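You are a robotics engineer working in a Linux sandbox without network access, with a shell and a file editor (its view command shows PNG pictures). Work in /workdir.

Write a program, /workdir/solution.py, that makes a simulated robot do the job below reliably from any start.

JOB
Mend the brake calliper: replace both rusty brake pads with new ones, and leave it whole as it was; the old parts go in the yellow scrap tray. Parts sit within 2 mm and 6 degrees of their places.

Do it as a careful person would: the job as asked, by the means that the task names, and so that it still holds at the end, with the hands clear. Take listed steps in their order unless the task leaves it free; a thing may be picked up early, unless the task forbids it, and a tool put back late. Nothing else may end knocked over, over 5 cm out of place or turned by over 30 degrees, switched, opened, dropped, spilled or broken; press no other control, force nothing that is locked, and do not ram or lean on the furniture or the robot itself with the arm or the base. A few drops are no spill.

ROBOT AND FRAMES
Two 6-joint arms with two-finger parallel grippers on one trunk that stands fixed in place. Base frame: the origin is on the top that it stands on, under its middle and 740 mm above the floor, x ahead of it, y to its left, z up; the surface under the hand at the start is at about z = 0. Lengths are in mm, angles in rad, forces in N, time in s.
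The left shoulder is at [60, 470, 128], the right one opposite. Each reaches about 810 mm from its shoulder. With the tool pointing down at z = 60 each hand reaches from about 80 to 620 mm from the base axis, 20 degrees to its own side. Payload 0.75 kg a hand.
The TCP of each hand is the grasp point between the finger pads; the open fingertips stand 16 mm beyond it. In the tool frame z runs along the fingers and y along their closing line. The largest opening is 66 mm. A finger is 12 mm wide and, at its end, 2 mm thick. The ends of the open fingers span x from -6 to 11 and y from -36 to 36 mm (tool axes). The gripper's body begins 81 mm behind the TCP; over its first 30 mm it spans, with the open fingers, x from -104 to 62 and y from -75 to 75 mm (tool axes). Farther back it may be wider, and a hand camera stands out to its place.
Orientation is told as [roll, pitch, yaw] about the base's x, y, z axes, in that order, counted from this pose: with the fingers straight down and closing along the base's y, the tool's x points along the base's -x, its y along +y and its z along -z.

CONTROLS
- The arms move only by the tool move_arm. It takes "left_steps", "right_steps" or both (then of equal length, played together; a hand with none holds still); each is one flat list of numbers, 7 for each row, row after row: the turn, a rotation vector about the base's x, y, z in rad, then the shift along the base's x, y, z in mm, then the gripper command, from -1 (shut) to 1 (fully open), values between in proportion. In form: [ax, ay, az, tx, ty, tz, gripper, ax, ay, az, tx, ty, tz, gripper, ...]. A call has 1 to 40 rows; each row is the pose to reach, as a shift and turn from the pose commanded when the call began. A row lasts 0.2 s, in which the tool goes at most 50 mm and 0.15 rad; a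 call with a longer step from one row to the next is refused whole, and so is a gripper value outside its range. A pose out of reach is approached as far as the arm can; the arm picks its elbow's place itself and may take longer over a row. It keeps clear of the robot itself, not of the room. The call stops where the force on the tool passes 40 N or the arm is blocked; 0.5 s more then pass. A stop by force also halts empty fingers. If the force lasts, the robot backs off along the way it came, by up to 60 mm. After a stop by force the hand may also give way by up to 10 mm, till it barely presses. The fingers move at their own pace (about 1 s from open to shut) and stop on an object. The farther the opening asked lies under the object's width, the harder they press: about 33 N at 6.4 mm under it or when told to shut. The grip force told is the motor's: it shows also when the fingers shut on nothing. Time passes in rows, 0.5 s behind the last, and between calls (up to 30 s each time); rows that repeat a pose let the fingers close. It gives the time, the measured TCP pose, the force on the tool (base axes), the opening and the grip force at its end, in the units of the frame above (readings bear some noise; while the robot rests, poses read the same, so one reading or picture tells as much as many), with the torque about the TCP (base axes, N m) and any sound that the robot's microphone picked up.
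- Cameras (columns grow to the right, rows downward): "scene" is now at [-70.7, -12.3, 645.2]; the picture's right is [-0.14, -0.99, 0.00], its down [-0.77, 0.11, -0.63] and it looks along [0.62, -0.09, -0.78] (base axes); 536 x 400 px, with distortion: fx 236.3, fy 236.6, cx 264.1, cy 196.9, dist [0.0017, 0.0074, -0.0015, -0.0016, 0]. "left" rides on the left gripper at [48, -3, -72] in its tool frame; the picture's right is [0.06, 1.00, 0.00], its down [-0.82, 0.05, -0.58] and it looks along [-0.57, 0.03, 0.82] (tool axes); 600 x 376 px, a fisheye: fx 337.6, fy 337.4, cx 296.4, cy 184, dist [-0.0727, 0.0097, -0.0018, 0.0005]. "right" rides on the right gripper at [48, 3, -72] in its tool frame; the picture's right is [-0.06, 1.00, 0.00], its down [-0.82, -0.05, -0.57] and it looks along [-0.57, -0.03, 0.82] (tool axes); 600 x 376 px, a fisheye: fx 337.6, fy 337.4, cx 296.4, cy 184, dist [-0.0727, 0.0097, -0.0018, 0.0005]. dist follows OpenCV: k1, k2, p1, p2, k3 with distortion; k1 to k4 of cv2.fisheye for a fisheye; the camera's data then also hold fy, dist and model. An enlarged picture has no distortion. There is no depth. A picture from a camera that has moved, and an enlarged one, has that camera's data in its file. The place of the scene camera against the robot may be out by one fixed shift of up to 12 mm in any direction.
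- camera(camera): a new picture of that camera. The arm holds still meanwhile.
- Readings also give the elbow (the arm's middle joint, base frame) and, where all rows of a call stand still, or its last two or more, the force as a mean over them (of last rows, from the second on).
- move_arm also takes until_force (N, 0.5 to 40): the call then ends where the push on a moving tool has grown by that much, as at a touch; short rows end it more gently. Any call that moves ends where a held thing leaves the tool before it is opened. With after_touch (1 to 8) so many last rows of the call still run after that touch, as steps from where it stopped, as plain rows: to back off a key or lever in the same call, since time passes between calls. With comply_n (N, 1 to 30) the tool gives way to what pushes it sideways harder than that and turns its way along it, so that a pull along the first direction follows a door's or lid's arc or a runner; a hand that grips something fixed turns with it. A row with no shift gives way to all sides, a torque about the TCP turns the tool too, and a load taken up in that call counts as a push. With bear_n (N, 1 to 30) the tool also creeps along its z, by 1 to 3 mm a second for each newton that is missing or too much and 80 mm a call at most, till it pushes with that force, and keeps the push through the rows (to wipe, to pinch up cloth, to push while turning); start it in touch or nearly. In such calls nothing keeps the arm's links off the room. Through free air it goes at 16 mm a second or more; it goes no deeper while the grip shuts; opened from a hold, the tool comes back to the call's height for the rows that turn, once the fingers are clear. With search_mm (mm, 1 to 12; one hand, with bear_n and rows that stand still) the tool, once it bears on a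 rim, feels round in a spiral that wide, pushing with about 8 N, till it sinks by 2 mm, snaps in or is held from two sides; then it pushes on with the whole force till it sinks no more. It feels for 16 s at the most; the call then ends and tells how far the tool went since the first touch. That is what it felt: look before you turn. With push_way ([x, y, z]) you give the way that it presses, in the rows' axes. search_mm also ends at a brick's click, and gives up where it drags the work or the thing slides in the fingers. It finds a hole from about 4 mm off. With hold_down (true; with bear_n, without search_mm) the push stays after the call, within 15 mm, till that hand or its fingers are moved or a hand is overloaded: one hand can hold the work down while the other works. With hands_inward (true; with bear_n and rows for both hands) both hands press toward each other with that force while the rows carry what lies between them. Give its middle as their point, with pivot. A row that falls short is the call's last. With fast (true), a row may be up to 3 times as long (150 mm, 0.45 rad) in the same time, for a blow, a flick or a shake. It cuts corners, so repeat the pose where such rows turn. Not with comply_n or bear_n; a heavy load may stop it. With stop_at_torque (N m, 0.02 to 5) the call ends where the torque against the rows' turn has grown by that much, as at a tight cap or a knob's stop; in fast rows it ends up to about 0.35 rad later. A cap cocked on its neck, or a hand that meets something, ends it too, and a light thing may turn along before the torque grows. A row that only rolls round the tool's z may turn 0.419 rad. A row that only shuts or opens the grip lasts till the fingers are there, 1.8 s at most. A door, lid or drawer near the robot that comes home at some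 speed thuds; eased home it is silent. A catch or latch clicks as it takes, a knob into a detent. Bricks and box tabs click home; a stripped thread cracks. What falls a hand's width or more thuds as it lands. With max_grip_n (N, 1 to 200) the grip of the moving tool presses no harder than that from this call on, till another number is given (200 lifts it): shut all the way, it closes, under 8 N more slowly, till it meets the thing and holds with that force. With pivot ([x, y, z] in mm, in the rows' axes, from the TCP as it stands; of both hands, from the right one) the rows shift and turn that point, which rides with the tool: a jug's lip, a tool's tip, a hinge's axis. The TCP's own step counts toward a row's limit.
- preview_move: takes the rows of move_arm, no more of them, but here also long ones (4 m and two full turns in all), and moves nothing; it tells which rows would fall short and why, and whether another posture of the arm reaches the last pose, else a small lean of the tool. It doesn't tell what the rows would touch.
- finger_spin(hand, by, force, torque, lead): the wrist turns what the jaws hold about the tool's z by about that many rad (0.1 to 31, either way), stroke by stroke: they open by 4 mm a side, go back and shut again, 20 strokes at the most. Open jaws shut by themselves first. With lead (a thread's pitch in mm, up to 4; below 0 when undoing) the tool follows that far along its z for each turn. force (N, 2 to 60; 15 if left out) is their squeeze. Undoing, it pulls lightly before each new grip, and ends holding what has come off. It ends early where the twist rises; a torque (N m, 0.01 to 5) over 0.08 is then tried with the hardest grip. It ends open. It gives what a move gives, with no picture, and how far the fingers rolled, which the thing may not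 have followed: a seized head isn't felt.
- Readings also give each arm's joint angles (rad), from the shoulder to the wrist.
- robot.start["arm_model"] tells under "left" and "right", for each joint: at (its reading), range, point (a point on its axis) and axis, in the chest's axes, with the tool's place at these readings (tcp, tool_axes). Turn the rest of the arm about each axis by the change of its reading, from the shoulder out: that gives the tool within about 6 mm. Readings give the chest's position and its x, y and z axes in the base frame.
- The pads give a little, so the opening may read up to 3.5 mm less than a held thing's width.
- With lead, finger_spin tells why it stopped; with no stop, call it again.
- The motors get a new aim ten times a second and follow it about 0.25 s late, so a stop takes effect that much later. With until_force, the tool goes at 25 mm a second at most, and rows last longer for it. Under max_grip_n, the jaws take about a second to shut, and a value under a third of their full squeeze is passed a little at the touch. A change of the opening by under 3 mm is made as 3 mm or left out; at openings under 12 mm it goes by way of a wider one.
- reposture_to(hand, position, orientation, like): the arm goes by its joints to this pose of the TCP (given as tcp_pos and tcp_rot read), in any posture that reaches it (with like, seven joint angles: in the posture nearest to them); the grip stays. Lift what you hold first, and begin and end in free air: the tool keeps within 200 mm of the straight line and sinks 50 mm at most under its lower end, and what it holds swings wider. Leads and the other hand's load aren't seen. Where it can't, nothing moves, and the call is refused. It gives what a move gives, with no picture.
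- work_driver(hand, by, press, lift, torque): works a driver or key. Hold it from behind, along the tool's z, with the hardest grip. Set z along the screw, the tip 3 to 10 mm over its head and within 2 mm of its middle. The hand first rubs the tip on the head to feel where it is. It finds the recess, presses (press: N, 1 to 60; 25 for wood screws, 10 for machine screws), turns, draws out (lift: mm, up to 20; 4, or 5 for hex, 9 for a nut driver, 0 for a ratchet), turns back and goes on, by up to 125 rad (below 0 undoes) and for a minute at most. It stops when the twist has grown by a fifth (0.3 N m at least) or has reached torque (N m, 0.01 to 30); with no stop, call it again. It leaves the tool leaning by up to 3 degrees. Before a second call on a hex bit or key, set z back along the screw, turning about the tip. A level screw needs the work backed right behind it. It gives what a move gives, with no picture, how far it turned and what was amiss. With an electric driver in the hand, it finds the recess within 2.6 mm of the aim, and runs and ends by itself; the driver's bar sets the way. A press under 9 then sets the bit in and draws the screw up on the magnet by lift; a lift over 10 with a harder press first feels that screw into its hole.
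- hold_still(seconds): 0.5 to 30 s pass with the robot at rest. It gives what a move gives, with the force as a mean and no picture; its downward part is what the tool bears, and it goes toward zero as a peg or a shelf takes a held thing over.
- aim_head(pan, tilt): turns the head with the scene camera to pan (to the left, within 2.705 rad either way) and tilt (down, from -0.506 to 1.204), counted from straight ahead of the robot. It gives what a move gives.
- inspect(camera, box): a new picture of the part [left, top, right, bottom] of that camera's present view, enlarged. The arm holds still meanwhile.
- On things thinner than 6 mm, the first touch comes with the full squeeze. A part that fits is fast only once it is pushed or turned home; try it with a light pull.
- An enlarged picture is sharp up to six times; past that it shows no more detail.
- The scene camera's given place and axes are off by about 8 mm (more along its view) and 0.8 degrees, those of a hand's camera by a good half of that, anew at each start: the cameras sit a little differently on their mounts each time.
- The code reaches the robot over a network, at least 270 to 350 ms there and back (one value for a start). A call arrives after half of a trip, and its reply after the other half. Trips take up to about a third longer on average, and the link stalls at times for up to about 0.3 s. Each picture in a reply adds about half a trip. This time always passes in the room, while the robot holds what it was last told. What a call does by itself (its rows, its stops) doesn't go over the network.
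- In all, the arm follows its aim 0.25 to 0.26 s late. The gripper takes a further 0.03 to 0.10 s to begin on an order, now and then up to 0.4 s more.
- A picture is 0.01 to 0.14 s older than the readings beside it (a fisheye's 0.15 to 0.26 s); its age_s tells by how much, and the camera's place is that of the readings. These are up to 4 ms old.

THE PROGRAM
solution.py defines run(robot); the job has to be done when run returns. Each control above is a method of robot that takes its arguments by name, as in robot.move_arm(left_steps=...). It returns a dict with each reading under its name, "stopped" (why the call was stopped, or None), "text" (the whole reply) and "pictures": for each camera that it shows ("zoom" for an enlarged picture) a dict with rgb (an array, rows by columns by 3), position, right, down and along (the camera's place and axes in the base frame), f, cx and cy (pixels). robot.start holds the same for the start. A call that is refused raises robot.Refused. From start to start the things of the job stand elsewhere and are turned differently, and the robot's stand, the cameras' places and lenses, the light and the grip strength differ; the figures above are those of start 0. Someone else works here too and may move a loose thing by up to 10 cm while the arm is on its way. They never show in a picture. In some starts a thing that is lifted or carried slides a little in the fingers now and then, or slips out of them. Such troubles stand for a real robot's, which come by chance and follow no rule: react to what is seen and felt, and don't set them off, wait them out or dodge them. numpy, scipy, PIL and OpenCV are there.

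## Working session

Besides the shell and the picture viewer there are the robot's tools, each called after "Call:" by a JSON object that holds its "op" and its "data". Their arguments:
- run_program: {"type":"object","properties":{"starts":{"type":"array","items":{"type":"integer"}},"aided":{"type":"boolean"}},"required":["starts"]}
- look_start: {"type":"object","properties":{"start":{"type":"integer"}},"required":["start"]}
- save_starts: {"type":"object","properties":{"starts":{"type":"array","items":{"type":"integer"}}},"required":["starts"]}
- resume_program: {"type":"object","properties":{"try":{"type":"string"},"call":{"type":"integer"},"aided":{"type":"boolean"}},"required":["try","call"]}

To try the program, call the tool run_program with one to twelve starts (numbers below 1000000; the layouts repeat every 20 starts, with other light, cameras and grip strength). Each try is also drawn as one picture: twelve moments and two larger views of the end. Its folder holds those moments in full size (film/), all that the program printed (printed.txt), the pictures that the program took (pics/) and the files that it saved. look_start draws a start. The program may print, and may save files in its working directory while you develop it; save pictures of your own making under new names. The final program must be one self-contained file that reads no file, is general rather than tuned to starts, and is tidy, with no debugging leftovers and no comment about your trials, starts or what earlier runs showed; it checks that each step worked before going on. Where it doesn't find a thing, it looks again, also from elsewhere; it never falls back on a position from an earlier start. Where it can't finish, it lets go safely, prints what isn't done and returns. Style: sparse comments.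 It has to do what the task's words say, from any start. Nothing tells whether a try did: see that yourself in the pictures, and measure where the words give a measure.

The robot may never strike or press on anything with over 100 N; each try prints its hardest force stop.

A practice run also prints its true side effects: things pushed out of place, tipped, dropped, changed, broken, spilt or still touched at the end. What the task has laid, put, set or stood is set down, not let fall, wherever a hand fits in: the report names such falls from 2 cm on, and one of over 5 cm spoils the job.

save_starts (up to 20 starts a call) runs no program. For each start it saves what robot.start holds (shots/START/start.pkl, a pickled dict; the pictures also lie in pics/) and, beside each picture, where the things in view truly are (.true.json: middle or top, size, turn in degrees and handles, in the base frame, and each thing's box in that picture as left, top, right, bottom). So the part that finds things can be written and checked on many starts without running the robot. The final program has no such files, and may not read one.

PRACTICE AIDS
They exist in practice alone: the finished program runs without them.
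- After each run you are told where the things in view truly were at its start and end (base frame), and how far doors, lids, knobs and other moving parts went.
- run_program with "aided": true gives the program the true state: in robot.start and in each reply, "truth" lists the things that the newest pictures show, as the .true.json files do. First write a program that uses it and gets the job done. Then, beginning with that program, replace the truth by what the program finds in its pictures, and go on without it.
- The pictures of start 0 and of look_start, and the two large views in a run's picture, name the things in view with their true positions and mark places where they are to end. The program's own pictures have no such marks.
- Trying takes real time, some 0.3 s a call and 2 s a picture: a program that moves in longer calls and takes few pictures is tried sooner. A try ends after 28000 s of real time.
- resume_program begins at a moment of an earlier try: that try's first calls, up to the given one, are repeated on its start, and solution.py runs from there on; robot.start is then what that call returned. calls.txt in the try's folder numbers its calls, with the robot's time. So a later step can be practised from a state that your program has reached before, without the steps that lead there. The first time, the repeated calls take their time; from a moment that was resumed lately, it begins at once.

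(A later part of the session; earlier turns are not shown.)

```bash
cd /workdir && cat src/40_arm.py dev/debug.py dev/brief.sh dev/sub.py
```

```text
# ---------------------------------------------------------------- arms

TIP = shift(3.5, 0, 16)
DOWN = frame(np.diag([-1.0, 1, -1]))
DEAD_BAND = np.array([4.5, 8.5, 6.8, 0.7, 0.7, 3.5]) / 1000
STIFFNESS = np.array([65, 200, 270, 80, 100, 12]) * 1000.0  # N mm / rad


class Trouble(Exception):
    pass


class Lost(Trouble):
    def __init__(self, thing):
        super().__init__(f'the {thing.name} is not where it was')
        self.thing = thing


def upright(lean=0.0):
    """Fingers down and closing along x, the hand leaning towards its camera on the -y side."""
    return turn(X * lean) @ turn(Z * np.pi / 2) @ DOWN


class Head:
    """The head camera; `at` is the error of its place, as learnt from the hands' pictures."""

    def __init__(self, robot):
        self.robot, self.lens, self.at = robot, Picture(robot.start['pictures']['scene']), np.eye(4)
        self.tint = self.lens.tint()

    def look(self, points=None):
        points = points if points is None else apply(inv(self.at @ self.lens.pose), points)
        pic = shoot(self.robot, 'scene', self.lens, self.tint, points)
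        pic.pose = self.at @ pic.pose
        return pic


class Arm:
    """Poses are those of the fingertips, corrected by the joint offsets learnt from the pictures."""

    def __init__(self, robot, side):
        self.robot, self.side, start = robot, side, robot.start
        model = start['arm_model'][side]
        chest = frame(np.transpose(start['chest axes']), start['chest position'])
        self.joints = [k for k, axis in enumerate(model['axis']) if np.any(axis)]
        self.zero, self.limits, points, axes = (np.array(model[key], float)[self.joints]
                                                for key in ('at', 'range', 'point', 'axis'))
        self.points, self.axes = apply(chest, points), unit(axes @ chest[:3, :3].T)
        self.tool = chest @ frame(Rotation.from_matrix(np.transpose(model['tool_axes'])).as_matrix(), model['tcp'])
        self.bias, self.lag, self.strain, self.grip = np.zeros(6), np.zeros(6), np.zeros(6), 1.0
        self.read(start)
        self.lens = Picture(start['pictures'][side])
        self.tint = self.lens.tint()
        self.stated_mount = self.mount = inv(self.forward(self.q)[0]) @ self.lens.pose
        self.outward = 1 if side == 'left' else -1
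        self.calibrate(self.lens)

    def forward(self, q):
        T, axes, points = np.eye(4), [], []
        for axis, point, R in zip(self.axes, self.points,
                                  Rotation.from_rotvec(self.axes * (q - self.zero)[:, None]).as_matrix()):
            axes.append(T[:3, :3] @ axis)
            points.append(apply(T, point))
            T = T @ frame(R, point - R @ point)
        T = T @ self.tool @ TIP
        return T, np.c_[np.cross(axes, T[:3, 3] - points), axes].T

    def solve(self, goal, q):
        for _ in range(60):
            T, J = self.forward(q)
            step = np.linalg.lstsq(J, offset(T, goal), rcond=None)[0]
            q = q + step * min(1, 0.3 / max(np.abs(step).max(), 1e-9))
            if np.abs(step).max() < 1e-6:
                return q
        return None

    def posture(self, goal, margin=0.08):
        """Joint angles for a pose, or None if it is out of easy reach."""
        wrist = apply(goal, [0, 0, -216]) - self.points[1]
        waist = np.arctan2(wrist[1], wrist[0])
        roll = (waist - heading(goal @ DOWN) + np.pi) % (2 * np.pi) - np.pi
        q = self.solve(goal, np.array([-self.outward * waist, 0.3, 1.2, 0, 1.6, -self.outward * roll]))
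        if q is None or q[2] < 0.4 or abs(q[3]) > 1.5 or q[4] < 0.35:
            return None
        return q if np.all((q > self.limits[:, 0] + margin) & (q < self.limits[:, 1] - margin)) else None

    def reaches(self, goal):
        """True if the pose can be reached, with some lean to spare either way."""
        return all(self.posture(goal @ turn(Y * error)) is not None for error in (-0.07, 0.07))

    def read(self, reply):
        def value(name):
            return reply[f'{self.side}_{name}']
        tcp = frame(Rotation.from_euler('xyz', value('tcp_rot')).as_matrix(), value('tcp_pos')) @ DOWN
        rough = np.array(value('joint angles'))[self.joints]
        fine = self.solve(tcp @ TIP, rough)
        self.q = rough if fine is None else fine
        self.opening, self.force = value('grip_width'), np.array(value('wrist_force'))
        self.heard = str(reply.get('heard', ''))

    @property
    def pose(self):
        return self.forward(self.q + self.bias)[0]

    def send(self, poses, lags, learn):
        origin = self.forward(self.q + self.lag)[0] @ inv(TIP)
        rows = [np.r_[np.roll(offset(origin, self.forward(q + lag)[0] @ inv(TIP)), 3), self.grip]
                for q, lag in zip(poses, lags)]
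        reply = self.robot.move_arm(**{self.side + '_steps': np.ravel(rows).tolist()})
        self.read(reply)
        if reply['stopped']:
            self.lag, self.strain = np.zeros(6), np.zeros(6)
            raise Trouble(reply['stopped'])
        self.lag = lags[-1] + poses[-1] - self.q
        self.lag += learn * (np.clip(self.lag, -DEAD_BAND, DEAD_BAND) - self.lag)

    def move(self, *goals, speed=30, eager=1.0, push=None):
        """Straight lines through the goals. Each joint's command leads by its friction and its share of the push."""
        here, q, lag, poses, lags = self.pose, self.q, self.lag, [], []
        slack = np.clip(lag - self.strain, -DEAD_BAND, DEAD_BAND)
        strain = np.zeros(6) if push is None else push @ self.forward(q)[1][:3] / STIFFNESS
        for goal in goals:
            d = offset(here, goal)
            count = int(max(norm(d[:3]) / speed, norm(d[3:]) / 0.09, np.abs(slack + strain - lag).max() / 0.025)) + 1
            for k in range(1, count + 1):
                ahead = self.solve(nudge(here, d * k / count), q + self.bias)
                if ahead is None:
                    raise Trouble(f'the {self.side} hand cannot reach {goal[:3, 3].round()}')
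                step, q = ahead - self.bias - q, ahead - self.bias
                slack = slack + (np.sign(step) * DEAD_BAND - slack) * eager * np.minimum(np.abs(step) / 0.002, 1)
                lag = lag + np.clip(slack + strain - lag, -0.04, 0.04)
                poses.append(q)
                lags.append(lag)
            here = goal
        self.strain = strain
        # A miss in free air is sag, and is made up for from then on; after a short move it is partly scatter.
        learn = 0 if push is not None else 1 if np.abs(q - self.q).max() > 0.15 else 0.6
        for k in range(0, len(poses), 40):
            self.send(poses[k:k + 40], lags[k:k + 40], learn)

    def settle(self, goal, within=0.8, point=(0, 0, 0), speed=30):
        """Move until `point` of the hand is within so many mm of where the goal puts it."""
        for attempt in range(12):
            error = norm(apply(goal, point) - apply(self.pose, point))
            if error < within * (1 + attempt / 12) and norm(offset(self.pose, goal)[3:]) < within / 50:
                return
            if attempt and (self.force[2] > 14 or norm(self.force) > 27):
                raise Trouble(f'the {self.side} hand met something')
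            self.move(goal, speed=speed, eager=max(1 - 0.2 * attempt, 0.4))

    def press(self, goal, way, limit, watch=None, step=5, until=None):
        """Advance along a line to goal(), pushing harder while held back. Returns the distance that is left."""
        def left():
            return (goal()[:3, 3] - self.pose[:3, 3]) @ way

        force, before, trim, ceiling = 0.0, left(), np.zeros(3), limit + 6
        for _ in range(40):
            if before < 0.5 or force > limit or self.force @ way < -32 or self.force[2] > ceiling:
                break
            aim = shift(way * (step - before)) @ goal()
            self.move(shift(trim) @ aim, speed=1.7, push=way * force)
            miss = (aim - self.pose)[:3, 3]
            trim = np.clip(trim + 0.4 * (miss - way * (miss @ way)), -2.5, 2.5)
            if until and until in self.heard:
                break
            if watch and force > 7:
                watch()
            force, before = max(force + 0.8 * (step - before + left()), 0), left()
            if before < 4:
                limit = min(limit, force + 5)
        self.move(self.pose, push=np.zeros(3))
        return left()

    def open(self, width):
        self.grip = min(width / 33 - 1, 1)
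        self.read(self.robot.move_arm(**{self.side + '_steps': ([0.0] * 6 + [self.grip]) * 2}))

    def camera(self, bias):
        return self.forward(self.q + bias)[0] @ self.mount

    def look(self, points=None):
        points = points if points is None else apply(inv(self.camera(self.bias)), points)
        pic = shoot(self.robot, self.side, self.lens, self.tint, points)
        pic.aim = inv(self.forward(self.q)[0] @ self.stated_mount) @ pic.pose
        pic.pose = self.camera(self.bias) @ pic.aim
        return pic

    def calibrate(self, pic):
        """Find the camera's true place on the hand from its view of the fingertips; True once two views agree."""
        tips, stated = finger_model(self.opening, BLACK), inv(self.stated_mount @ pic.aim)
        fits = []
        for scale in (0.9, 1, 1.1):
            T = shift(apply(stated, tips.middle) * (scale - 1)) @ stated
            T = search(pic, tips, T, reach=14)[0]
            T = frame(stated[:3, :3], apply(T, tips.middle) - stated[:3, :3] @ tips.middle)
            fits.append(fit(pic, tips, T, (), (4, 2.5, 1.5, 0.8, 0.5), (10, 0.004), guess=stated))
        T, share, _ = max(fits, key=lambda f: f[1])
        before, self.mount = self.mount, inv(pic.aim @ T)
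        return share > 0.55 and norm(offset(before, self.mount)[:3]) < 2.5




# ================= DEBUG
import pickle, sys, traceback, time
np.set_printoptions(linewidth=200, suppress=True, precision=1)
import builtins, io
_TXT = io.StringIO()
def print(*a, **k):
    builtins.print(*a, file=_TXT)
    if str(a[0]).strip().startswith(('TROUBLE', 'STOPPED', 'Not done', 'Gave', 'calls', 'Done', '!!')): builtins.print(*a)
_LOG = []; _FITS = []; _N = [0]
class _R:
    def __init__(s, r): s._r = r; s.start = r.start; s.Refused = r.Refused
    def __getattr__(s, n):
        def call(**k):
            r = getattr(s._r, n)(**k); _N[0] += 1
            _LOG.append((n, k, r))
            if r.get('stopped'): print('   STOPPED', _N[0], n, r['stopped'])
            if 'heard' in r: print('   SOUND', _N[0], r['heard'])
            return r
        return call
def _rel(T):
    return f'{T[:3,3]} {np.degrees(rotvec(T))}'
_fit = fit
def fit(pic, body, T, others=(), *a, **k):
    out = _fit(pic, body, T, others, *a, **k); _FITS.append((_N[0], sys._getframe(1).f_code.co_name, body, T, list(others), out, pic.pose.copy())); return out
def _wrap(cls, name, after=None, before=None):
    f = getattr(cls, name, None)
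    if f is None: return
    def g(s, *a, **k):
        if before: before(s, *a, **k)
        r = f(s, *a, **k)
        if after: after(s, r, *a, **k)
        return r
    setattr(cls, name, g)
def _share(w=None): return ' '.join(f'{f[5][1]:.2f}' for f in _FITS[-12:] if f[0] == _N[0] and w in (None, f[1]))
_fix = [None]
def _t(s, r, arm, pic, thing, *a, **k):
    _fix[0] = thing
    print(f' {_N[0]} {arm.side[0]} {thing.name} {r} {_share()} tip {(inv(thing.pose)@arm.pose)[:3,3]} F {arm.force} w {arm.opening}')
_wrap(Bench, 'track', _t)
_wrap(Job, 'check_part', lambda s, r, arm, p, *a, **k: print(f'   {_N[0]} {p.name} {_share("measure")} at {_rel(inv(_fix[0].pose)@p.pose) if p.on and _fix[0].known else _rel(p.pose)}' + (f' in hand {_rel(upright()@p.at)}' if isinstance(p.on, Arm) else '')))
_wrap(Bench, 'spot', lambda s, r, e, t, *a, **k: print(f' {_N[0]} spot', t.name, r, _rel(t.pose) if r else '', [round(float(f[5][1]), 2) for f in _FITS if f[0] == _N[0]]))
_wrap(Arm, 'calibrate', lambda s, r, pic: print(f' {_N[0]} calibrate', r, _share(), _rel(inv(s.stated_mount) @ s.mount)))
for _n in 'remove_pin scrap fit_pad fit_pin push_pin straighten lay pick_up recover withdraw'.split():
    _wrap(Job, _n, before=lambda s, *a, _n=_n, **k: print('==', _n, _N[0]))
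_move = Arm.move
def _m(s, *g, **k):
    a = s.pose; _move(s, *g, **k)
    if k.get('push') is not None: print(f'     {_N[0]} push {k["push"]} went {offset(a, s.pose)[:3]} err {offset(g[-1], s.pose)[:3]} F {s.force} w {s.opening}')
Arm.move = _m
_wrap(Job, 'make_out', lambda s, r, arm, p, place, *a: print(f' {_N[0]} make_out', arm.side, p.name, place, r, _rel(p.pose) if r else '', getattr(p.on, 'name', None), sorted([round(float(f[5][1]), 2) for f in _FITS if f[0] == _N[0] and f[1] == 'sight'])[-2:]))
_wrap(Job, 'grasp', before=lambda s, arm, p, goal, w: p.on is None and print('   stray grasp', w, _rel(goal() @ inv(upright())), 'room', round(s.room(hand_model(w + 10), raised(goal(), SINK + 3), p), 1)))
_SIGHTS = []
_mo = Bench.scene
def _sc(s, pic, without=()):
    r = _mo(s, pic, without)
    if sys._getframe(1).f_code.co_name in ('sight', 'hiding_places'): _SIGHTS.append((_N[0], sys._getframe(1).f_locals['part'].name, pic.pose.copy(), r))
    return r
Bench.scene = _sc
_fly = Job.fly; _flights = {}; _rng = []
def _f(s, arm, goal):
    if not _rng: _rng.append(np.random.default_rng(int(abs(sum(s.robot.start['left_tcp_pos'])) * 10) + _DROPS.get('seed', 0)))
    for p in s.carried(arm):
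        w = sys._getframe(1).f_code.co_name; w = 'scrap' if w in ('lay', 'hover') and p in s.old else w
        n = _flights[w] = _flights.get(w, 0) + 1
        if n in _DROPS.get(w, ()):
            here = arm.pose; u = _rng[0].uniform(-0.15, 1.0)
            a, b = [raised(T, max(CLEAR - T[2, 3], 0)) for T in (here, goal)]
            arm.move(a, nudge(a, offset(a, b) * [1, 1, 1, 0, 0, 0] * max(u, 0)))
            arm.open(arm.opening + 8); arm.open(0)
            print('!! forced drop', p.name, _N[0], round(u, 2), arm.pose[:3, 3])
            raise Trouble('the held thing left the tool')
    _fly(s, arm, goal)
Job.fly = _f
_seen = set(); _r2 = []
def _shifter(name, which):
    f = getattr(Job, name)
    def g(s, *a):
        key = (name, id(a[0]) if a and isinstance(a[0], Thing) else a[0].tobytes() if a else 0)
        if _DROPS.get('shift') and key not in _seen:
            _seen.add(key)
            if not _r2: _r2.append(np.random.default_rng(int(abs(sum(s.robot.start['left_tcp_pos'])) * 10)))
            t = getattr(s, which); r, ang, yaw = _r2[0].uniform((15, 0, -0.3), (100, 6.28, 0.3))
            if t.known:
                t.at = shift(r * np.cos(ang), r * np.sin(ang), 0) @ t.at @ turn(Z * yaw)
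                print('!! belief shift', which, _N[0], round(r), round(np.degrees(ang)), round(np.degrees(yaw)))
        return f(s, *a)
    setattr(Job, name, g)
for _a in (('remove_pin', 'rest'), ('scrap', 'tray'), ('fit_pad', 'stand'), ('fit_pin', 'rest')): _shifter(*_a)
_init = Trouble.__init__
def _ti(s, *a): _init(s, *a); print('   TROUBLE', _N[0], *a, _share())
Trouble.__init__ = _ti
_run = run
def run(robot):
    try: _run(_R(robot))
    except Exception: print('!!', traceback.format_exc())
    print('calls', _N[0], 'pictures', sum(n in ('inspect', 'camera') for n, _, _ in _LOG))
    open('log.txt', 'w').write(_TXT.getvalue())
    def plain(b): return dict(vars(b))
    cache = {}
    P = lambda b: cache.setdefault(id(b), plain(b))
    for n, k, r in _LOG:
        for p in r.get('pictures', {}).values(): p['rgb'] = cv2.imencode('.jpg', np.asarray(p['rgb']), [cv2.IMWRITE_JPEG_QUALITY, 97, cv2.IMWRITE_JPEG_SAMPLING_FACTOR, cv2.IMWRITE_JPEG_SAMPLING_FACTOR_444])[1]
    pickle.dump(dict(start=robot.start, log=_LOG, sights=[(n, w, pp, [(P(o), U) for o, U in oth]) for n, w, pp, oth in _SIGHTS], fits=[(n, w, P(b), T, [(P(o), U) for o, U in oth], out, pp) for n, w, b, T, oth, out, pp in _FITS]), open('log.pkl', 'wb'))
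# brief.sh RUN [from-pattern]: steps and troubles
f=$(ls -d runs/$1*|head -1)/log.txt
awk -v p="${2:-.}" '$0~p{f=1} f' $f | grep -E "^==|make_out|TROUBLE|stray|STOPPED|forced${3:+|$3}" | sed -E 's/(new pad|pad pin|rusty pad) ([0-9.]+ )*([0-9.]+) at/\3/; s/ +/ /g' | cut -c1-150
def sub(p,*pairs):
    s=open(p).read()
    for a,b in pairs:
        assert a in s,(p,a)
        s=s.replace(a,b)
    open(p,'w').write(s)
def between(p,a,b,new):
    s=open(p).read(); i=s.index(a); j=s.index(b,i) if b else len(s); open(p,'w').write(s[:i]+new+s[j:])
```

```bash
cd /workdir && ls runs | tail -20; grep -nE "pad stand|TROUBLE|^==|new pad" runs/025_start44/log.txt | sed -n 1,400p | cut -c1-170 | sed -n '30,140p'
```

```text
018_start57
019_start44
020_start44
020_start51
021_start3
021_start44
021_start51
022_start12
022_start3
022_start51
023_start3
023_start46
023_start51
024_start11
024_start16
024_start44
025_start16
025_start44
025_start51
025_start54
176: 240 r pad stand True 0.77 tip [ -0.1 -24.9  42.7] F [-1.2 -1.9 -0.8] w 19.6
177:   240 new pad 0.98 at [ -0.4 -29.    6.3] [-2.7 -0.1  0.1] in hand [  0.2  -2.4 -36.5] [  0.3  11.7 179.5]
182: 245 r pad stand True 0.82 tip [  0.7 -26.3  72. ] F [ 2.1  3.6 -2.1] w 19.6
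183:   245 new pad 0.99 at [  0.9 -30.6  35.6] [-3.  -0.3 -0.1] in hand [ -0.1  -2.4 -36.6] [  0.4  11.6 179.5]
184:!! forced drop new pad 248 -0.09 [ 296.3 -161.2  140. ]
185:   TROUBLE 248 the held thing left the tool 
186:== recover 248
187:== fit_pad 251
188: 253 r pad stand False 0.46 0.33 tip [-25.3   7.6 150.7] F [-0.7  2.1 -3.6] w 66.0
189: 253 make_out right new pad [ 295.3 -162.4    0. ] True [ 296.8 -164.1   27. ] [-33.6 -95.7 112.3] None [0.85, 0.85]
190:== pick_up 253
192: 255 r pad stand True 0.88 tip [-3.4 14.3 81.3] F [ 5.2  3.7 -2. ] w 30.0
193:   256 new pad 0.82 at [ 296.9 -161.6   27. ] [-33.  -96.  112.6]
194: 259 r pad stand True 0.78 tip [ 1.2 11.7 49.8] F [0.7 1.4 3. ] w 30.0
195:   260 new pad 0.64 at [ 296.4 -161.5   27.2] [-32.1 -96.  112.7]
196: 265 r pad stand True 0.73 tip [ 1.1 11.5 35.4] F [ 0.  -1.1 -0.1] w 30.0
197:   266 new pad 0.80 at [ 296.4 -161.3   27.1] [-31.5 -96.3 112.7]
203:   273 new pad 0.08 0.86 at [  1.5 -30.4  29.5] [-83.2   1.5   7.8] in hand [ 7.3 40.9 -4.8] [  14.6  103.4 -146.6]
211:   281 new pad 0.43 0.96 at [  7.9 -29.7  87.6] [-89.7  -9.2   9.2] in hand [-0.4 41.9 -5.8] [  -0.7  112.3 -139.5]
212:== straighten 281
214:   285 new pad 0.91 at [ -0.9 -40.2  73.8] [  -1.   123.7 -130. ] in hand [-0.9 41.3 -5.4] [  -0.9  112.  -140.1]
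216:   288 new pad 0.07 0.60 0.19 0.61 0.27 0.00 0.30 0.01 0.20 0.00 0.19 0.30 at [  0.7 -33.4  27.1] [  -1.   123.8 -129.5] in hand [-0.4 41.5 -5.5] [  -1.1  112.4 -139.
218:   291 new pad 0.35 0.89 at [ -1.8 -36.8  87. ] [  0.8  -8.6 179.7] in hand [ -0.2  -4.5 -43.4] [  0.4   6.5 179.8]
220:   296 new pad 0.94 at [ 1.6  8.1 97.7] [   0.1   -0.6 -179.9] in hand [ -0.1  -3.9 -43. ] [  -0.2   -6.3 -179.8]
222:   309 new pad 0.91 at [-0.7  8.2 67.3] [  0.3   0.3 180. ] in hand [ -0.2  -4.4 -43. ] [  -0.4   -5.8 -179.8]
224:   312 new pad 0.95 at [-0.3 10.7 70.7] [   0.    -0.7 -179.9] in hand [ -0.1  -4.3 -43.1] [  -0.2   -6.3 -179.8]
233:   320 new pad 0.84 at [-0.5 11.3 40. ] [   0.2   -0.1 -179.9] in hand [ -0.3  -4.7 -43.6] [  0.3   7.4 179.8]
235:   323 new pad 0.70 at [-0.4 11.  40.9] [   0.1    4.  -179.9]
237:== fit_pad 323
238: 326 r pad stand False 0.04 0.07 tip [ 0.7 25.2 92.9] F [-0.2  0.9  3.1] w 31.5
239:   TROUBLE 326 the pad stand is not where it was 0.04 0.07
240:== recover 326
241:== fit_pad 329
242: 331 spot pad stand True [ 276.8 -180.1   -0. ] [  0.    0.  144.7] [0.68, 0.25, 0.36, 0.09]
243: 333 r pad stand True 0.13 0.55 tip [ 8.1 21.5 98.9] F [-0.6  0.4  2.3] w 31.5
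244:   333 new pad 0.82 at [-0.7 30.1  8.7] [  0.4  -3.1 179.3]
245: 335 r pad stand True 0.62 tip [-0.5 26.3 94.5] F [1.9 5.  0.9] w 31.5
246:   335 new pad 0.83 at [-0.7 30.3  8.9] [  0.5  -3.3 179.3]
247: 337 r pad stand True 0.58 0.58 tip [-0.6 28.8 67.1] F [-0.4  1.   3.4] w 31.5
248:   337 new pad 0.83 at [-0.7 30.2  8.7] [  0.6  -3.4 179.3]
249: 344 r pad stand False 0.47 0.45 tip [-0.3 27.8 45.3] F [ 2.6  3.2 -1.1] w 31.5
250:   TROUBLE 344 the pad stand is not where it was 0.47 0.45
251:== recover 344
252:== fit_pad 347
253: 349 spot pad stand True [ 277.4 -179.3    0. ] [  0.    0.  144.5] [0.85, 0.24, 0.3, 0.09]
254: 351 r pad stand True 0.05 0.65 tip [  7.4  18.8 104.2] F [0.7 0.9 2.4] w 31.5
255:   351 new pad 0.81 at [-0.8 30.1  8.4] [  0.5  -3.2 179.3]
256: 353 r pad stand True 0.61 tip [ 0.9 26.2 95.7] F [ 3.2  6.4 -0.4] w 31.5
257:   353 new pad 0.82 at [-0.8 29.9  8.1] [  0.5  -3.2 179.3]
258: 355 r pad stand True 0.57 0.57 tip [-0.5 27.5 66.5] F [-0.6  2.1  2.5] w 31.5
259:   355 new pad 0.83 at [-0.6 29.8  8.1] [  0.5  -3.3 179.3]
260: 360 r pad stand False 0.42 0.42 tip [-1.1 27.1 45. ] F [ 2.6  0.2 -3.4] w 31.5
261:   TROUBLE 360 the pad stand is not where it was 0.42 0.42
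262:== recover 360
263:== fit_pad 363
264: 365 spot pad stand True [ 277.9 -179.3    0. ] [  0.    0.  144.6] [0.84, 0.23, 0.3, 0.09]
265: 367 r pad stand True 0.05 0.62 tip [ 7.8 17.6 99.9] F [ 1.9 -0.4  2.1] w 31.5
266:   367 new pad 0.80 at [-0.9 30.1  8.7] [  0.9  -3.2 179.3]
267: 369 r pad stand True 0.62 tip [ 0.5 26.4 94.4] F [3.2 5.6 0. ] w 31.5
268:   369 new pad 0.83 at [-0.8 30.1  8.4] [  0.8  -3.4 179.3]
269: 372 r pad stand True 0.60 0.60 tip [-1.7 27.9 67.5] F [0.7 0.3 1.1] w 31.5
270:   372 new pad 0.83 at [-0.7 29.8  8.2] [  0.8  -3.5 179.3]
271: 377 r pad stand False 0.43 0.44 tip [-0.3 26.4 44.2] F [-3.4 -2.3  0. ] w 31.5
272:   TROUBLE 377 the pad stand is not where it was 0.43 0.44
273:== recover 377
274:== fit_pad 380
275: 382 spot pad stand True [ 278.1 -179.2   -0. ] [  0.    0.  144.6] [0.85, 0.23, 0.3, 0.09]
276: 384 r pad stand True 0.05 0.64 tip [10.1 16.9 99.1] F [0.8 0.  2.8] w 31.5
277:   384 new pad 0.79 at [-0.9 30.1  8.7] [  1.1  -3.4 179.3]
278: 386 r pad stand True 0.62 tip [-0.1 26.  96. ] F [ 2.7  5.1 -0.3] w 31.5
279:   386 new pad 0.82 at [-0.9 30.   8.5] [  0.9  -3.6 179.3]
280: 388 r pad stand True 0.59 0.60 tip [-1.2 28.4 67.3] F [0.  1.1 3.2] w 31.5
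281:   388 new pad 0.83 at [-0.7 29.8  8.3] [  0.8  -3.6 179.3]
282: 391 r pad stand True 0.55 0.56 tip [-1.1 26.2 67.5] F [-1.8 -5.1  0. ] w 31.5
283:   391 new pad 0.82 at [-0.7 29.8  8.3] [  0.8  -3.6 179.3]
284: 393 r pad stand False 0.42 0.42 tip [ 0.4 26.7 45.2] F [1.4 0.2 2.8] w 31.5
285:   TROUBLE 393 the pad stand is not where it was 0.42 0.42
286:== recover 393
287:== fit_pad 396
288: 398 spot pad stand True [ 278.3 -179.2    0. ] [  0.    0.  144.6] [0.84, 0.24, 0.3, 0.08]
289: 400 r pad stand True 0.09 0.64 tip [12.  16.2 99.2] F [ 0.6 -0.3  2.5] w 31.5
290:   400 new pad 0.80 at [-1.  30.1  8.9] [  1.3  -3.5 179.2]
291: 402 r pad stand True 0.62 tip [ 1.  24.1 96.5] F [3.7 5.8 0.2] w 31.5
292:   402 new pad 0.83 at [-0.8 30.   8.5] [  1.   -3.7 179.3]
293: 406 r pad stand True 0.58 0.58 tip [-1.  27.9 66.9] F [-4.5 -3.9 -0.9] w 31.5
294:   406 new pad 0.83 at [-0.6 29.7  8.4] [  0.9  -3.8 179.3]
295: 410 r pad stand False 0.42 0.42 tip [-0.  26.7 44.5] F [ 0.  -2.5  0.3] w 31.5
296:   TROUBLE 410 the pad stand is not where it was 0.42 0.42
297:== recover 410
298:== fit_pad 413
299: 415 spot pad stand True [ 278.4 -179.2    0. ] [  0.    0.  144.7] [0.84, 0.22, 0.3, 0.09]
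300: 417 r pad stand True 0.09 0.63 tip [13.9 16.4 99.7] F [1.4 0.1 2.7] w 31.5
301:   417 new pad 0.80 at [-0.9 30.1  9.1] [  1.5  -3.8 179.1]
302: 419 r pad stand True 0.61 tip [ 0.  26.6 97.5] F [2.6 4.8 0.5] w 31.5
303:   419 new pad 0.82 at [-0.8 30.   8.6] [  1.2  -3.9 179.2]
304: 421 r pad stand True 0.58 0.58 tip [-1.2 28.5 68. ] F [0.8 0.4 3.7] w 31.5
305:   421 new pad 0.83 at [-0.6 29.8  8.5] [  1.2  -4.  179.2]
306: 423 r pad stand True 0.55 0.55 tip [ 0.  26.5 66.7] F [-2.8 -4.1 -0.7] w 31.5
307:   423 new pad 0.83 at [-0.6 29.7  8.4] [  1.2  -4.  179.2]
308: 429 r pad stand True 0.56 0.42 tip [-1.1 27.2 44.8] F [ 2.   3.1 -3.5] w 31.5
309:   429 new pad 0.86 at [-0.6 29.4  8.3] [  1.2  -4.1 179.2]
310: 433 r pad stand False 0.40 0.40 tip [ 0.1 25.  45.2] F [-1.7 -3.   0.4] w 31.5
311:   TROUBLE 433 the pad stand is not where it was 0.40 0.40
312:== recover 433
313:== fit_pad 436
314: 438 spot pad stand True [ 278.7 -179.4   -0. ] [  0.    0.  144.7] [0.75, 0.24, 0.39, 0.09]
315: 440 r pad stand True 0.05 0.56 tip [ 14.5  14.1 100.3] F [-0.1  0.5  2. ] w 31.5
316:   440 new pad 0.80 at [-0.9 29.9  9.3] [  1.8  -4.3 179. ]
317: 442 r pad stand True 0.60 tip [ 0.  25.6 97.9] F [3.5 5.7 0.6] w 31.5
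318:   442 new pad 0.82 at [-0.7 29.8  8.7] [  1.4  -4.5 179.1]
319: 444 r pad stand True 0.58 0.58 tip [-0.5 26.7 67.2] F [0.2 0.8 2.8] w 31.5
```

```bash
cd /workdir && for r in runs/01[3-9]_* runs/02*; do [ -f $r/log.txt ] && echo -n "$r: " && grep -E " pad stand (True|False)" $r/log.txt | awk '{s=0; for(i=6;i<=NF && $i!="tip";i++) if($i>s) s=$i; printf "%s ", s}' && echo; done | cut -c1-220
```

```text
runs/013_start22: ] 0.93 0.83 0.93 0.87 0.76 0.83 0.82 0.84 0.93 
runs/013_start31: ] 0.90 0.96 0.97 0.97 0.98 0.79 0.87 0.86 0.86 
runs/014_start41: ] 0.89 0.95 0.97 0.93 0.95 0.85 0.85 0.84 0.90 0.82 0.78 
runs/014_start44: ] 0.81 0.92 0.82 0.79 0.84 0.84 0.82 0.81 
runs/014_start46: ] 0.97 0.93 0.91 0.91 0.76 0.83 0.84 0.80 0.79 
runs/014_start47: ] 0.87 0.87 0.91 0.93 0.93 0.84 0.84 0.92 0.86 0.74 
runs/014_start53: ] 0.92 0.95 0.94 0.89 0.79 0.81 0.88 0.88 0.93 
runs/014_start54: ] 0.94 0.86 0.88 0.92 0.88 0.88 0.96 0.84 0.89 0.93 0.82 
runs/014_start55: ] 0.87 0.94 0.93 0.85 0.74 0.81 0.86 0.86 0.88 
runs/014_start57: ] 0.77 0.77 0.86 0.91 0.88 0.86 
runs/014_start58: ] 0.85 0.93 0.95 0.94 0.98 0.86 0.84 0.82 0.83 0.79 
runs/014_start59: ] 0.80 0.87 0.92 0.91 0.93 0.98 0.82 0.88 0.92 0.83 
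runs/015_start57: ] 
runs/016_start57: ] 0.78 0.84 0.93 0.88 0.90 0.94 0.81 0.88 0.92 0.95 
runs/017_start57: ] 0.79 0.93 0.89 0.90 0.86 
runs/018_start57: ] 0.82 0.94 0.89 0.88 0.76 0.79 
runs/019_start44: ] 0.82 0.93 0.91 0.91 0.92 0.85 0.99 0.97 0.80 0.81 0.79 0.78 0.83 0.96 0.71 
runs/020_start44: ] 0.81 0.95 0.90 0.92 0.75 0.98 0.89 0.68 0.74 0.72 0.83 0.95 0.56 
runs/020_start51: ] 0.94 0.95 0.84 0.73 0.89 
runs/021_start3: ] 0.85 0.94 0.90 0.77 0.81 0.82 0.82 0.80 0.79 0.95 
runs/021_start44: ] 0.84 0.84 0.98 0.93 0.71 0.99 0.85 0.82 0.79 0.83 0.93 
runs/021_start51: ] 0.61 0.96 0.94 0.96 0.91 0.76 0.86 0.85 0.82 0.78 0.85 0.88 
runs/022_start12: ] 0.84 0.96 0.95 0.64 0.93 0.86 0.85 0.84 0.82 0.94 
runs/022_start3: ] 0.81 0.85 0.95 0.90 0.77 0.86 0.83 0.82 0.80 0.79 0.82 0.73 0.77 0.77 0.76 
runs/022_start51: ] 0.97 0.93 0.93 0.90 0.74 0.89 0.84 0.83 0.79 0.88 0.88 
runs/023_start3: ] 0.84 0.94 0.89 0.74 0.85 0.83 0.83 0.80 0.80 0.97 0.65 0.88 0.68 
runs/023_start46: ] 0.68 0.75 0.65 0.85 0.88 0.83 0.83 0.80 0.80 0.95 0.96 0.90 0.93 0.91 0.81 0.74 0.60 0.87 0.82 
runs/023_start51: ] 0.68 0.95 0.94 0.91 0.76 0.84 0.85 0.82 0.77 0.78 0.84 0.79 0.74 0.74 
runs/024_start11: ] 0.10 ] 0.81 0.92 0.94 0.94 0.95 0.98 0.84 0.02 [0.87, 0.85 0.86 0.88 0.85 0.83 
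runs/024_start16: ] 0.10 ] 0.80 0.90 0.90 0.77 0.71 0.77 0.87 0.85 0.87 0.93 0.82 
runs/024_start44: ] 0.76 0.85 0.93 0.91 0.92 0.78 0.94 0.13 ] 0.85 0.85 0.83 0.83 0.81 0.84 0.96 
runs/025_start16: ] 0.09 ] 0.76 0.91 0.88 0.78 0.61 0.90 0.71 0.79 0.78 0.83 0.79 0.81 0.94 0.84 0.80 0.84 0.93 0.94 0.88 
runs/025_start44: ] 0.47 ] 0.83 0.81 0.94 0.91 0.91 0.77 0.82 0.46 0.88 0.78 0.73 0.07 ] 0.55 0.62 0.58 0.47 ] 0.65 0.61 0.57 0.42 ] 0.62 0.62 0.60 0.44 ] 0.64 0.62 0.60 0.56 0.42 ] 0.64 0.62 0.58 0.42 ] 0.63 0.61 0.58 0
runs/025_start51: ] 0.16 ] 0.91 0.93 0.92 0.92 0.78 0.89 0.69 0.76 0.72 0.67 0.72 0.83 0.82 0.79 0.81 0.76 
runs/025_start54: ] 0.76 0.83 0.84 0.85 0.86 0.87 0.83 0.70 0.91 0.89 0.88 0.88 
```

```bash
cd /workdir && bash dev/brief.sh 025_start54 "forced drop new" "in hand" | head -120
```

```text
!! forced drop new pad 264 0.16 [273.7 -27. 138.6]
 TROUBLE 264 the held thing left the tool 
== recover 264
== fit_pad 268
 270 make_out right new pad [274.3 -28.4 0. ] True [279. -9.5 9.1] [ -9. 77.8 -149.7] None [0.86, 0.86]
== pick_up 270
 stray grasp 20 [286.7 -43.3 27.2] [-0. 0.3 12.6] room 12.0
 304 0.91 [ -7. -66.5 5.9] [-55. -1. -0.] in hand [ 0.6 35.2 -17.5] [ 0.2 -82.6 159.3]
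 312 0.95 [ -7.1 -67.4 64. ] [-55.3 -1. -0.1] in hand [ 0.8 35.7 -17.8] [ -0.3 -82.8 159.3]
== straighten 312
 315 0.87 [ 1.3 -40.5 78.4] [ -0.2 -102.4 147.4] in hand [ 0.7 35.1 -17.8] [ 0.1 -82.5 159.3]
 320 0.00 [ -1.3 -33.1 26. ] [ 0.3 -102.3 147.6] in hand [ 0.2 35.2 -17.1] [ -0.1 -82.2 159.5]
 323 0.91 [ 0.8 -35.3 87. ] [ 0.1 17.5 -179. ] in hand [ 0.7 -1.2 -37.7] [ 0.2 -4.5 -179.7]
== lay 323
 326 0.93 [-119.8 -105.6 65.8] [ 0.4 -18.6 -178.3] in hand [ 0. -0.9 -38.5] [ -0.2 -4.2 -179.6]
 328 0.93 [-120.9 -107.7 11.4] [ -0.1 -19.5 -178.1] in hand [ 0.3 -0.7 -37.9] [ 0.2 -4.2 -179.5]
 336 make_out right new pad [121. -29.2 0. ] True [122.1 -34.6 -7.2] [ -1. -117.2 -136.5] None [0.5, 0.5]
== pick_up 336
 stray grasp 28 [144.3 -20.2 -7.3] [ 6.9 6.8 -90.3] room -3.4
 367 0.72 [-118.8 -109.5 3.1] [-89.8 0.8 -0.2] in hand [15.4 21.1 3.7] [-70.3 -68.4 69.5]
 375 0.71 [-119. -109.1 61.2] [-90.1 0.5 -0.2] in hand [14.9 21.3 3.4] [-70.3 -68.4 69.6]
== lay 375
 377 0.73 [-94.7 -81.7 78.5] [-69.5 -67.1 71.4] in hand [14.9 20.9 2.6] [-70.4 -68.4 69.7]
 382 0.73 [-95.1 -81.9 19.5] [-70.5 -68.5 70. ] in hand [14.8 20.7 3.5] [-70.4 -68.4 69.6]
 390 make_out right new pad [121.1 -6.3 0. ] True [145.6 -6.7 0.4] [ 69.4 -68.3 -70.5] None [0.65, 0.69]
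== pick_up 390
 stray grasp 28 [130.6 -28.7 -2. ] [ -4.7 36.7 -165. ] room 2.7
 423 0.03 [-93.1 -79.9 -2. ] [ 70.8 -57.5 -61.5] in hand [-14. 21.5 5.4] [84.4 51.2 89.4]
 432 0.21 [-94. -79.7 69.9] [-62.3 -78.4 77.7] in hand [-13.8 19.4 9.7] [-50.6 78.6 -51. ]
== lay 432
 434 0.67 [-143.6 -79.2 83.2] [-61.1 74.6 -59.8] in hand [-14.3 19.7 9.4] [-51.4 78.7 -50.9]
 439 0.67 [-145.4 -80.7 25.2] [-58.9 74.9 -58.3] in hand [-14.2 19.3 10. ] [-51.2 78.6 -51. ]
 446 make_out right new pad [121.8 -3.3 0. ] True [93.9 -4.9 0.7] [68.6 69.6 71.7] None [0.67, 0.67]
== pick_up 446
 stray grasp 20 [134.9 -3.6 -0.9] [ 18.5 21.7 101.7] room -3.4
 469 0.24 [-148.7 -90.6 -5.7] [-65.5 51.5 -62.4] in hand [ -0.2 34.5 -26.9] [ -0.6 79. -160.1]
 478 0.61 [-147.6 -90.2 60.1] [-66.2 50.8 -62.2] in hand [ -1. 34.7 -27.1] [ -1.7 78.9 -160.1]
== straighten 478
 480 0.80 [ -1. -41.5 80.5] [76.2 2. 2.7] in hand [ -1.5 37.3 -21.8] [63.6 1.9 1.5]
 484 0.82 [ -1.9 -41.8 66.6] [78.1 2.1 1.9] in hand [ -1. 37.7 -21.2] [63.5 1.8 1.5]
 489 0.79 [ -0.6 -34. 17.7] [78.6 1.6 2. ] in hand [ -1.1 38. -21.1] [63.7 1.8 1.4]
 492 0.87 [ 1.8 -44.2 83.2] [14. 1.1 -0. ] in hand [ 0. -4.2 -44.3] [-0.4 0.8 0. ]
== lay 492
 494 0.86 [-121.5 -53.6 73.5] [20.3 0.4 0.5] in hand [ -0.2 -5.1 -45.8] [-0.4 0.9 -0. ]
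 498 0.90 [-119.5 -56.5 12.1] [19.3 1.1 0.3] in hand [ 0.1 -4. -45.8] [-0.3 0.9 0.1]
 507 make_out right new pad [123.7 16.4 0. ] True [122.1 18.8 -0.2] [82.6 0.8 1.7] None [0.6, 0.66]
== pick_up 507
 stray grasp 28 [144.4 4.8 -0.3] [ 3.4 15.3 90.3] room 1.7
 531 0.82 [-119.2 -55.7 4.7] [ -0.8 126.6 -126.6] in hand [ 14.8 -20.8 7. ] [-78.4 -62.7 78. ]
 540 0.74 [-118.7 -59.6 66.2] [ -1.2 125.4 -128.3] in hand [ 14.1 -20.8 6.8] [-78.1 -62.3 78.2]
 TROUBLE 540 the new pad could not be picked up 0.74
== recover 540
== fit_pad 543
== lay 543
 546 0.75 [-97.3 -80.9 70.4] [-70.5 -68.1 71.1] in hand [ 15.7 -21.6 5.6] [-77.7 -62.6 77.8]
 548 0.75 [-97.7 -81.2 21.8] [-70.8 -67.8 71.2] in hand [ 14.8 -21. 7. ] [-78.3 -62.6 78.1]
 557 make_out right new pad [122.7 -1. 0. ] True [146.3 -1.8 2.1] [ 69.7 -68. -70.3] None [0.67, 0.7]
== pick_up 557
 stray grasp 28 [131.4 -23.9 -0.4] [ -4.8 36.6 -164.6] room 3.9
 586 0.18 [-117.8 -77.4 5. ] [-58.1 -72.1 80.5] in hand [11.8 17. 9.5] [-45.6 75.7 -55.3]
 595 0.02 [-118.5 -77.1 71.1] [-58. -72.1 81.2] in hand [11.8 17.6 9.6] [-45.6 75.6 -55.3]
== lay 595
 597 0.22 [-145.9 -79. 84.2] [-55.5 70.2 -63.8] in hand [12. 18.8 10. ] [-45.7 75.4 -55.3]
 610 0.11 [-143.1 -74.2 15.4] [-100. 34.1 -112.5] in hand [ 14.5 28.9 -10.3] [ -92.9 44.2 -105.6]
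 613 0.63 [-145. -80.7 42. ] [ -99. 35.2 -111.6] in hand [ 14.9 28.8 -10.2] [ -92.3 44.4 -105.2]
 621 make_out right new pad [123.4 -8.5 0. ] True [ 62.7 -13.8 3.5] [67.7 67.8 72.3] None [0.44, 0.45]
== pick_up 621
 TROUBLE 621 the new pad cannot be got at 0.09 0.09 0.01 0.05 0.12 0.00 0.00 0.05 0.16 0.04 0.00 0.08
== recover 621
== fit_pad 623
== pick_up 623
 TROUBLE 623 the new pad cannot be got at 
== recover 623
== fit_pad 625
== pick_up 625
 TROUBLE 625 the new pad cannot be got at 
== recover 625
== fit_pad 627
== pick_up 627
 TROUBLE 627 the new pad cannot be got at 
== recover 627
== fit_pad 629
== pick_up 629
 TROUBLE 629 the new pad cannot be got at 
== recover 629
== fit_pad 631
== pick_up 631
 TROUBLE 631 the new pad cannot be got at 
 TROUBLE 631 the new pad cannot be got at 
== withdraw 631
```

```bash
cd /workdir && for r in runs/019* runs/02*; do awk -v r=$r '/^== straighten/{f=1;l="";print r, $0; next} /^==|push/{if(f&&l)print "   ->",l, "|", $0; f=0} f&&/new pad/{if(n++<99) {print "     ", $0}}' $r/log.txt | sed -E 's/new pad ([0-9.]+ )*([0-9.]+) at/\2/; s/ +/ /g' | head -14 | cut -c1-130; done
```

```text
runs/019_start44 == straighten 260
 264 0.92 [ -2. -42.3 74.1] [ 0.6 -123. 130.9] in hand [ 0.3 40. -2.3] [ -0.2 112. -140.8]
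 266 0.93 [ 0.5 -39.3 78.4] [ 0. 123.6 -130.5] in hand [ 0.5 39.9 -2.2] [ 0.1 112. -140.7]
 270 0.01 [ 0.9 -31. 40.5] [ 0.6 124.2 -130.2] in hand [ 0.2 39.9 -2. ] [ 0.3 112.1 -140.8]
 272 0.01 [ 0.4 -26.6 52.1] [ 0.4 -122. 132.1] in hand [ 0.3 39.7 -2.1] [ 0.3 -111.7 141.1]
 274 0.91 [ 0.3 -26.2 58. ] [ 0.5 -122.8 131.5] in hand [-0.2 40.4 -2.1] [ -0.6 112. -140.8]
 276 0.90 [ 0. -26.4 61.8] [ 0.8 -121.3 132.6] in hand [-0.1 39.3 -2.5] [ -0.8 110.4 -142.1]
 278 0.06 [ 4.2 -21.3 58.5] [ -4.3 -109.5 141.4] in hand [ 2. 38.3 -15.4] [ -4.2 -97. 151. ]
 280 0.70 [ 1.6 -23.3 79.4] [ -0.7 -111.1 141.3] in hand [ 0.7 36.4 -8.2] [ -0.5 -98.8 150.4]
 TROUBLE 282 the new pad is not where it was 0.21 0.20 0.01 0.49 0.05 0.06 0.04 0.05 0.04 0.01 0.02 0.00
runs/019_start44 == straighten 285
 288 0.15 [ -1.8 -45.5 74.8] [ -0. 71.5 -165. ] in hand [ 0.4 24.1 -27.6] [ 0.2 56.4 -170.9]
 290 0.19 [ -1.1 -43.8 76.4] [ 0.4 -70.5 165.3] in hand [ 0.4 24.2 -27.7] [ 0.2 56.3 -170.9]
 295 0.72 [ 0.7 -31.1 40.5] [ 0.4 -72.1 164.3] in hand [ 0.3 24.9 -27.1] [ 0.3 -57.7 169.7]
runs/020_start44 == straighten 279
 284 0.92 [ -2.8 -39.2 74.3] [ -0.3 124. -130.5] in hand [ 0.4 40.8 -2.7] [ 0.1 112.4 -140.4]
 286 0.92 [ -1.4 -39.8 78.4] [ 0.2 123.7 -130.4] in hand [ 0.5 40.9 -2.6] [ 0.5 112.1 -140.3]
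 291 0.30 [ 1. -32.8 26.5] [ 0.5 124. -130.2] in hand [ 0.5 40.8 -2.5] [ 0.2 112.3 -140.3]
 294 0.90 [ -1.3 -36.1 91. ] [ 0.8 -15. 179.2] in hand [ 0.4 0.1 -38.3] [ -0.3 0.4 -179.9]
 298 0.90 [ 2.1 9.9 101.6] [ 0.3 0.1 -179.8] in hand [ 0.1 0.4 -38.5] [ 0.1 0.4 -179.8]
 302 0.91 [ 0.1 13.1 70.7] [ -0.1 -2.1 179.8] in hand [ 1. 3. -38.5] [ 0.3 3.1 -179.9]
 306 0.86 [ 0.3 9.4 71.8] [ -0.2 -0.5 -180. ] in hand [ 0.5 1.6 -38.2] [ 0.1 2.7 -179.9]
 319 0.86 [-0.6 11.4 73.1] [ 0.2 0.6 -179.9] in hand [ 0.3 2. -38.5] [ 0. 2.9 -179.9]
 326 0.86 [ 0.3 10.6 71. ] [ -0. 0.1 -179.9] in hand [ 0.3 1.8 -38.4] [ 0.1 3. -179.8]
runs/020_start44 == straighten 389
 394 0.77 [ -2.5 -40.5 77.8] [ -0.2 -148.8 100.1] in hand [ 1. 41.3 15.9] [ -0.6 -139.6 112.8]
runs/020_start44 == straighten 402
 405 0.74 [ -2.2 -42.2 77.1] [ 0.4 -148.5 100.4] in hand [ 0.9 40.8 15.6] [ 0.2 -139.4 112.9]
runs/020_start51 == straighten 214
 216 0.24 [ 2.1 -39.4 75.9] [ 3.1 -128.8 123.6] in hand [ 0.9 41.6 -5.6] [ 0.6 -114.8 138.5]
 223 0.14 [ -0.6 -32.3 27.4] [ 1.1 -132. 121.8] in hand [ 0.8 42.4 -5.5] [ 0.9 -115. 137.9]
 TROUBLE 226 the new pad is not where it was 0.37 0.37 0.07 0.37 0.04 0.15 0.04 0.16 0.03 0.12 0.04 0.05
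runs/025_start16 == straighten 372
runs/025_start16 == straighten 418
runs/025_start16 == straighten 466
 468 0.75 [ -1.2 -42.1 68.2] [86.9 0.5 0.2] in hand [ 0.1 40.3 -10.4] [77.4 0.2 0.2]
 473 0.75 [ 0.2 -31.8 19.4] [87.7 0.1 -0.3] in hand [-0.3 40.7 -9.5] [77.7 0.2 0.3]
 476 0.83 [ 1.2 -45.8 89.5] [6.4 0.2 0.3] in hand [ -0.4 -7.9 -44.1] [-3.3 0.4 0. ]
 480 0.85 [-1.5 10.1 97.3] [ -0.6 -0. -179.9] in hand [ -0.4 -7.2 -44.6] [-3.3 0.3 0.1]
 483 0.64 [ 0.2 11. 71.5] [ 0.4 -0.2 179.8] in hand [ -0.4 -7.7 -44.6] [-3.3 0.2 0.1]
runs/025_start16 == straighten 553
 555 0.94 [ -0.5 -42. 74.7] [ 1.4 -122.3 130.5] in hand [ 0.1 41.9 -1.8] [ -0.2 -113.1 139.6]
 561 0.11 [ 0.4 -32.8 27.2] [ -0.4 -125.2 129.1] in hand [ 0.1 41.8 -1.2] [ -0.4 -113.4 139.4]
 564 0.81 [ -1.8 -35.8 97.7] [ 0.9 -20.9 178.5] in hand [ -0.7 4. -37.1] [ -0.8 6.3 -179.8]
 569 0.90 [-1.8 -9. 98.9] [-0. 0.5 0.5] in hand [ -0.1 4.3 -37.2] [ -0.2 6.1 -179.5]
 573 0.89 [ 0.2 -10.7 70.9] [-0.1 -0.1 -0.1] in hand [ -0.3 3.8 -37.2] [ -0.2 6.2 -179.6]
runs/025_start44 == straighten 281
 285 0.91 [ -0.9 -40.2 73.8] [ -1. 123.7 -130. ] in hand [-0.9 41.3 -5.4] [ -0.9 112. -140.1]
 288 0.30 [ 0.7 -33.4 27.1] [ -1. 123.8 -129.5] in hand [-0.4 41.5 -5.5] [ -1.1 112.4 -139.8]
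 291 0.89 [ -1.8 -36.8 87. ] [ 0.8 -8.6 179.7] in hand [ -0.2 -4.5 -43.4] [ 0.4 6.5 179.8]
 296 0.94 [ 1.6 8.1 97.7] [ 0.1 -0.6 -179.9] in hand [ -0.1 -3.9 -43. ] [ -0.2 -6.3 -179.8]
 309 0.91 [-0.7 8.2 67.3] [ 0.3 0.3 180. ] in hand [ -0.2 -4.4 -43. ] [ -0.4 -5.8 -179.8]
 312 0.95 [-0.3 10.7 70.7] [ 0. -0.7 -179.9] in hand [ -0.1 -4.3 -43.1] [ -0.2 -6.3 -179.8]
runs/025_start51 == straighten 253
 256 0.90 [ -0.7 -44.3 69.7] [92.4 -0. -0.8] in hand [ -0.6 38.6 -11.4] [77.4 0.3 0.1]
 261 0.86 [ 0.7 -31.2 21.2] [92.6 0.5 0.4] in hand [ 0.4 39.8 -9.8] [77.7 0.2 0.2]
 266 0.89 [ -0.8 -31.3 18.7] [92.4 0.1 -0. ] in hand [-0.4 40.3 -9.7] [77.6 0.2 0.2]
 269 0.60 [ 3.9 -40.3 90.6] [39.2 -0. 0.1] in hand [ -0. 12.8 -40.5] [24. 0.1 0. ]
 273 0.14 [ -0.8 11.4 100.5] [ 0.5 -0.5 179.7] in hand [ 0.1 12.7 -40.2] [23.9 -0.2 0. ]
 280 0.21 [ 0.4 12. 70.8] [ 0. -0.4 179.9] in hand [ 0.3 12.4 -41. ] [23.7 -0.3 -0. ]
 289 0.22 [ 0.3 9.9 70.5] [ -0.2 0.2 179.9] in hand [ 0.3 12.5 -40.4] [23.6 -0.2 -0.1]
runs/025_start51 == straighten 369
 372 0.82 [ -2.2 -40.3 72.9] [ 11. 9.7 -179.3] in hand [ 6. 2.3 -43.3] [ 11.1 -14.1 -178.3]
 377 0.83 [ -1.1 -32.2 19.9] [-11. -9.1 179.4] in hand [ 5.6 2.2 -43.3] [ 11. -14.1 -178.4]
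 380 0.86 [ -0.8 -37.1 85.2] [ 6.9 -2.3 -179.3] in hand [ 3.7 -3.4 -42.7] [ 7.4 -24.9 -177.5]
 384 0.86 [ -0.2 11.1 101.6] [ 0. -0.5 179.7] in hand [ 4. -3.1 -42.8] [ 7.6 -24.9 -177.6]
 391 0.91 [-0.4 9.9 70.8] [ -0.5 -0.3 -179.8] in hand [ 3.8 -3.2 -42.6] [ 7.4 -24.7 -177.5]
runs/025_start54 == straighten 312
 315 0.87 [ 1.3 -40.5 78.4] [ -0.2 -102.4 147.4] in hand [ 0.7 35.1 -17.8] [ 0.1 -82.5 159.3]
 320 0.00 [ -1.3 -33.1 26. ] [ 0.3 -102.3 147.6] in hand [ 0.2 35.2 -17.1] [ -0.1 -82.2 159.5]
 323 0.91 [ 0.8 -35.3 87. ] [ 0.1 17.5 -179. ] in hand [ 0.7 -1.2 -37.7] [ 0.2 -4.5 -179.7]
runs/025_start54 == straighten 478
 480 0.80 [ -1. -41.5 80.5] [76.2 2. 2.7] in hand [ -1.5 37.3 -21.8] [63.6 1.9 1.5]
 484 0.82 [ -1.9 -41.8 66.6] [78.1 2.1 1.9] in hand [ -1. 37.7 -21.2] [63.5 1.8 1.5]
 489 0.79 [ -0.6 -34. 17.7] [78.6 1.6 2. ] in hand [ -1.1 38. -21.1] [63.7 1.8 1.4]
 492 0.87 [ 1.8 -44.2 83.2] [14. 1.1 -0. ] in hand [ 0. -4.2 -44.3] [-0.4 0.8 0. ]
```

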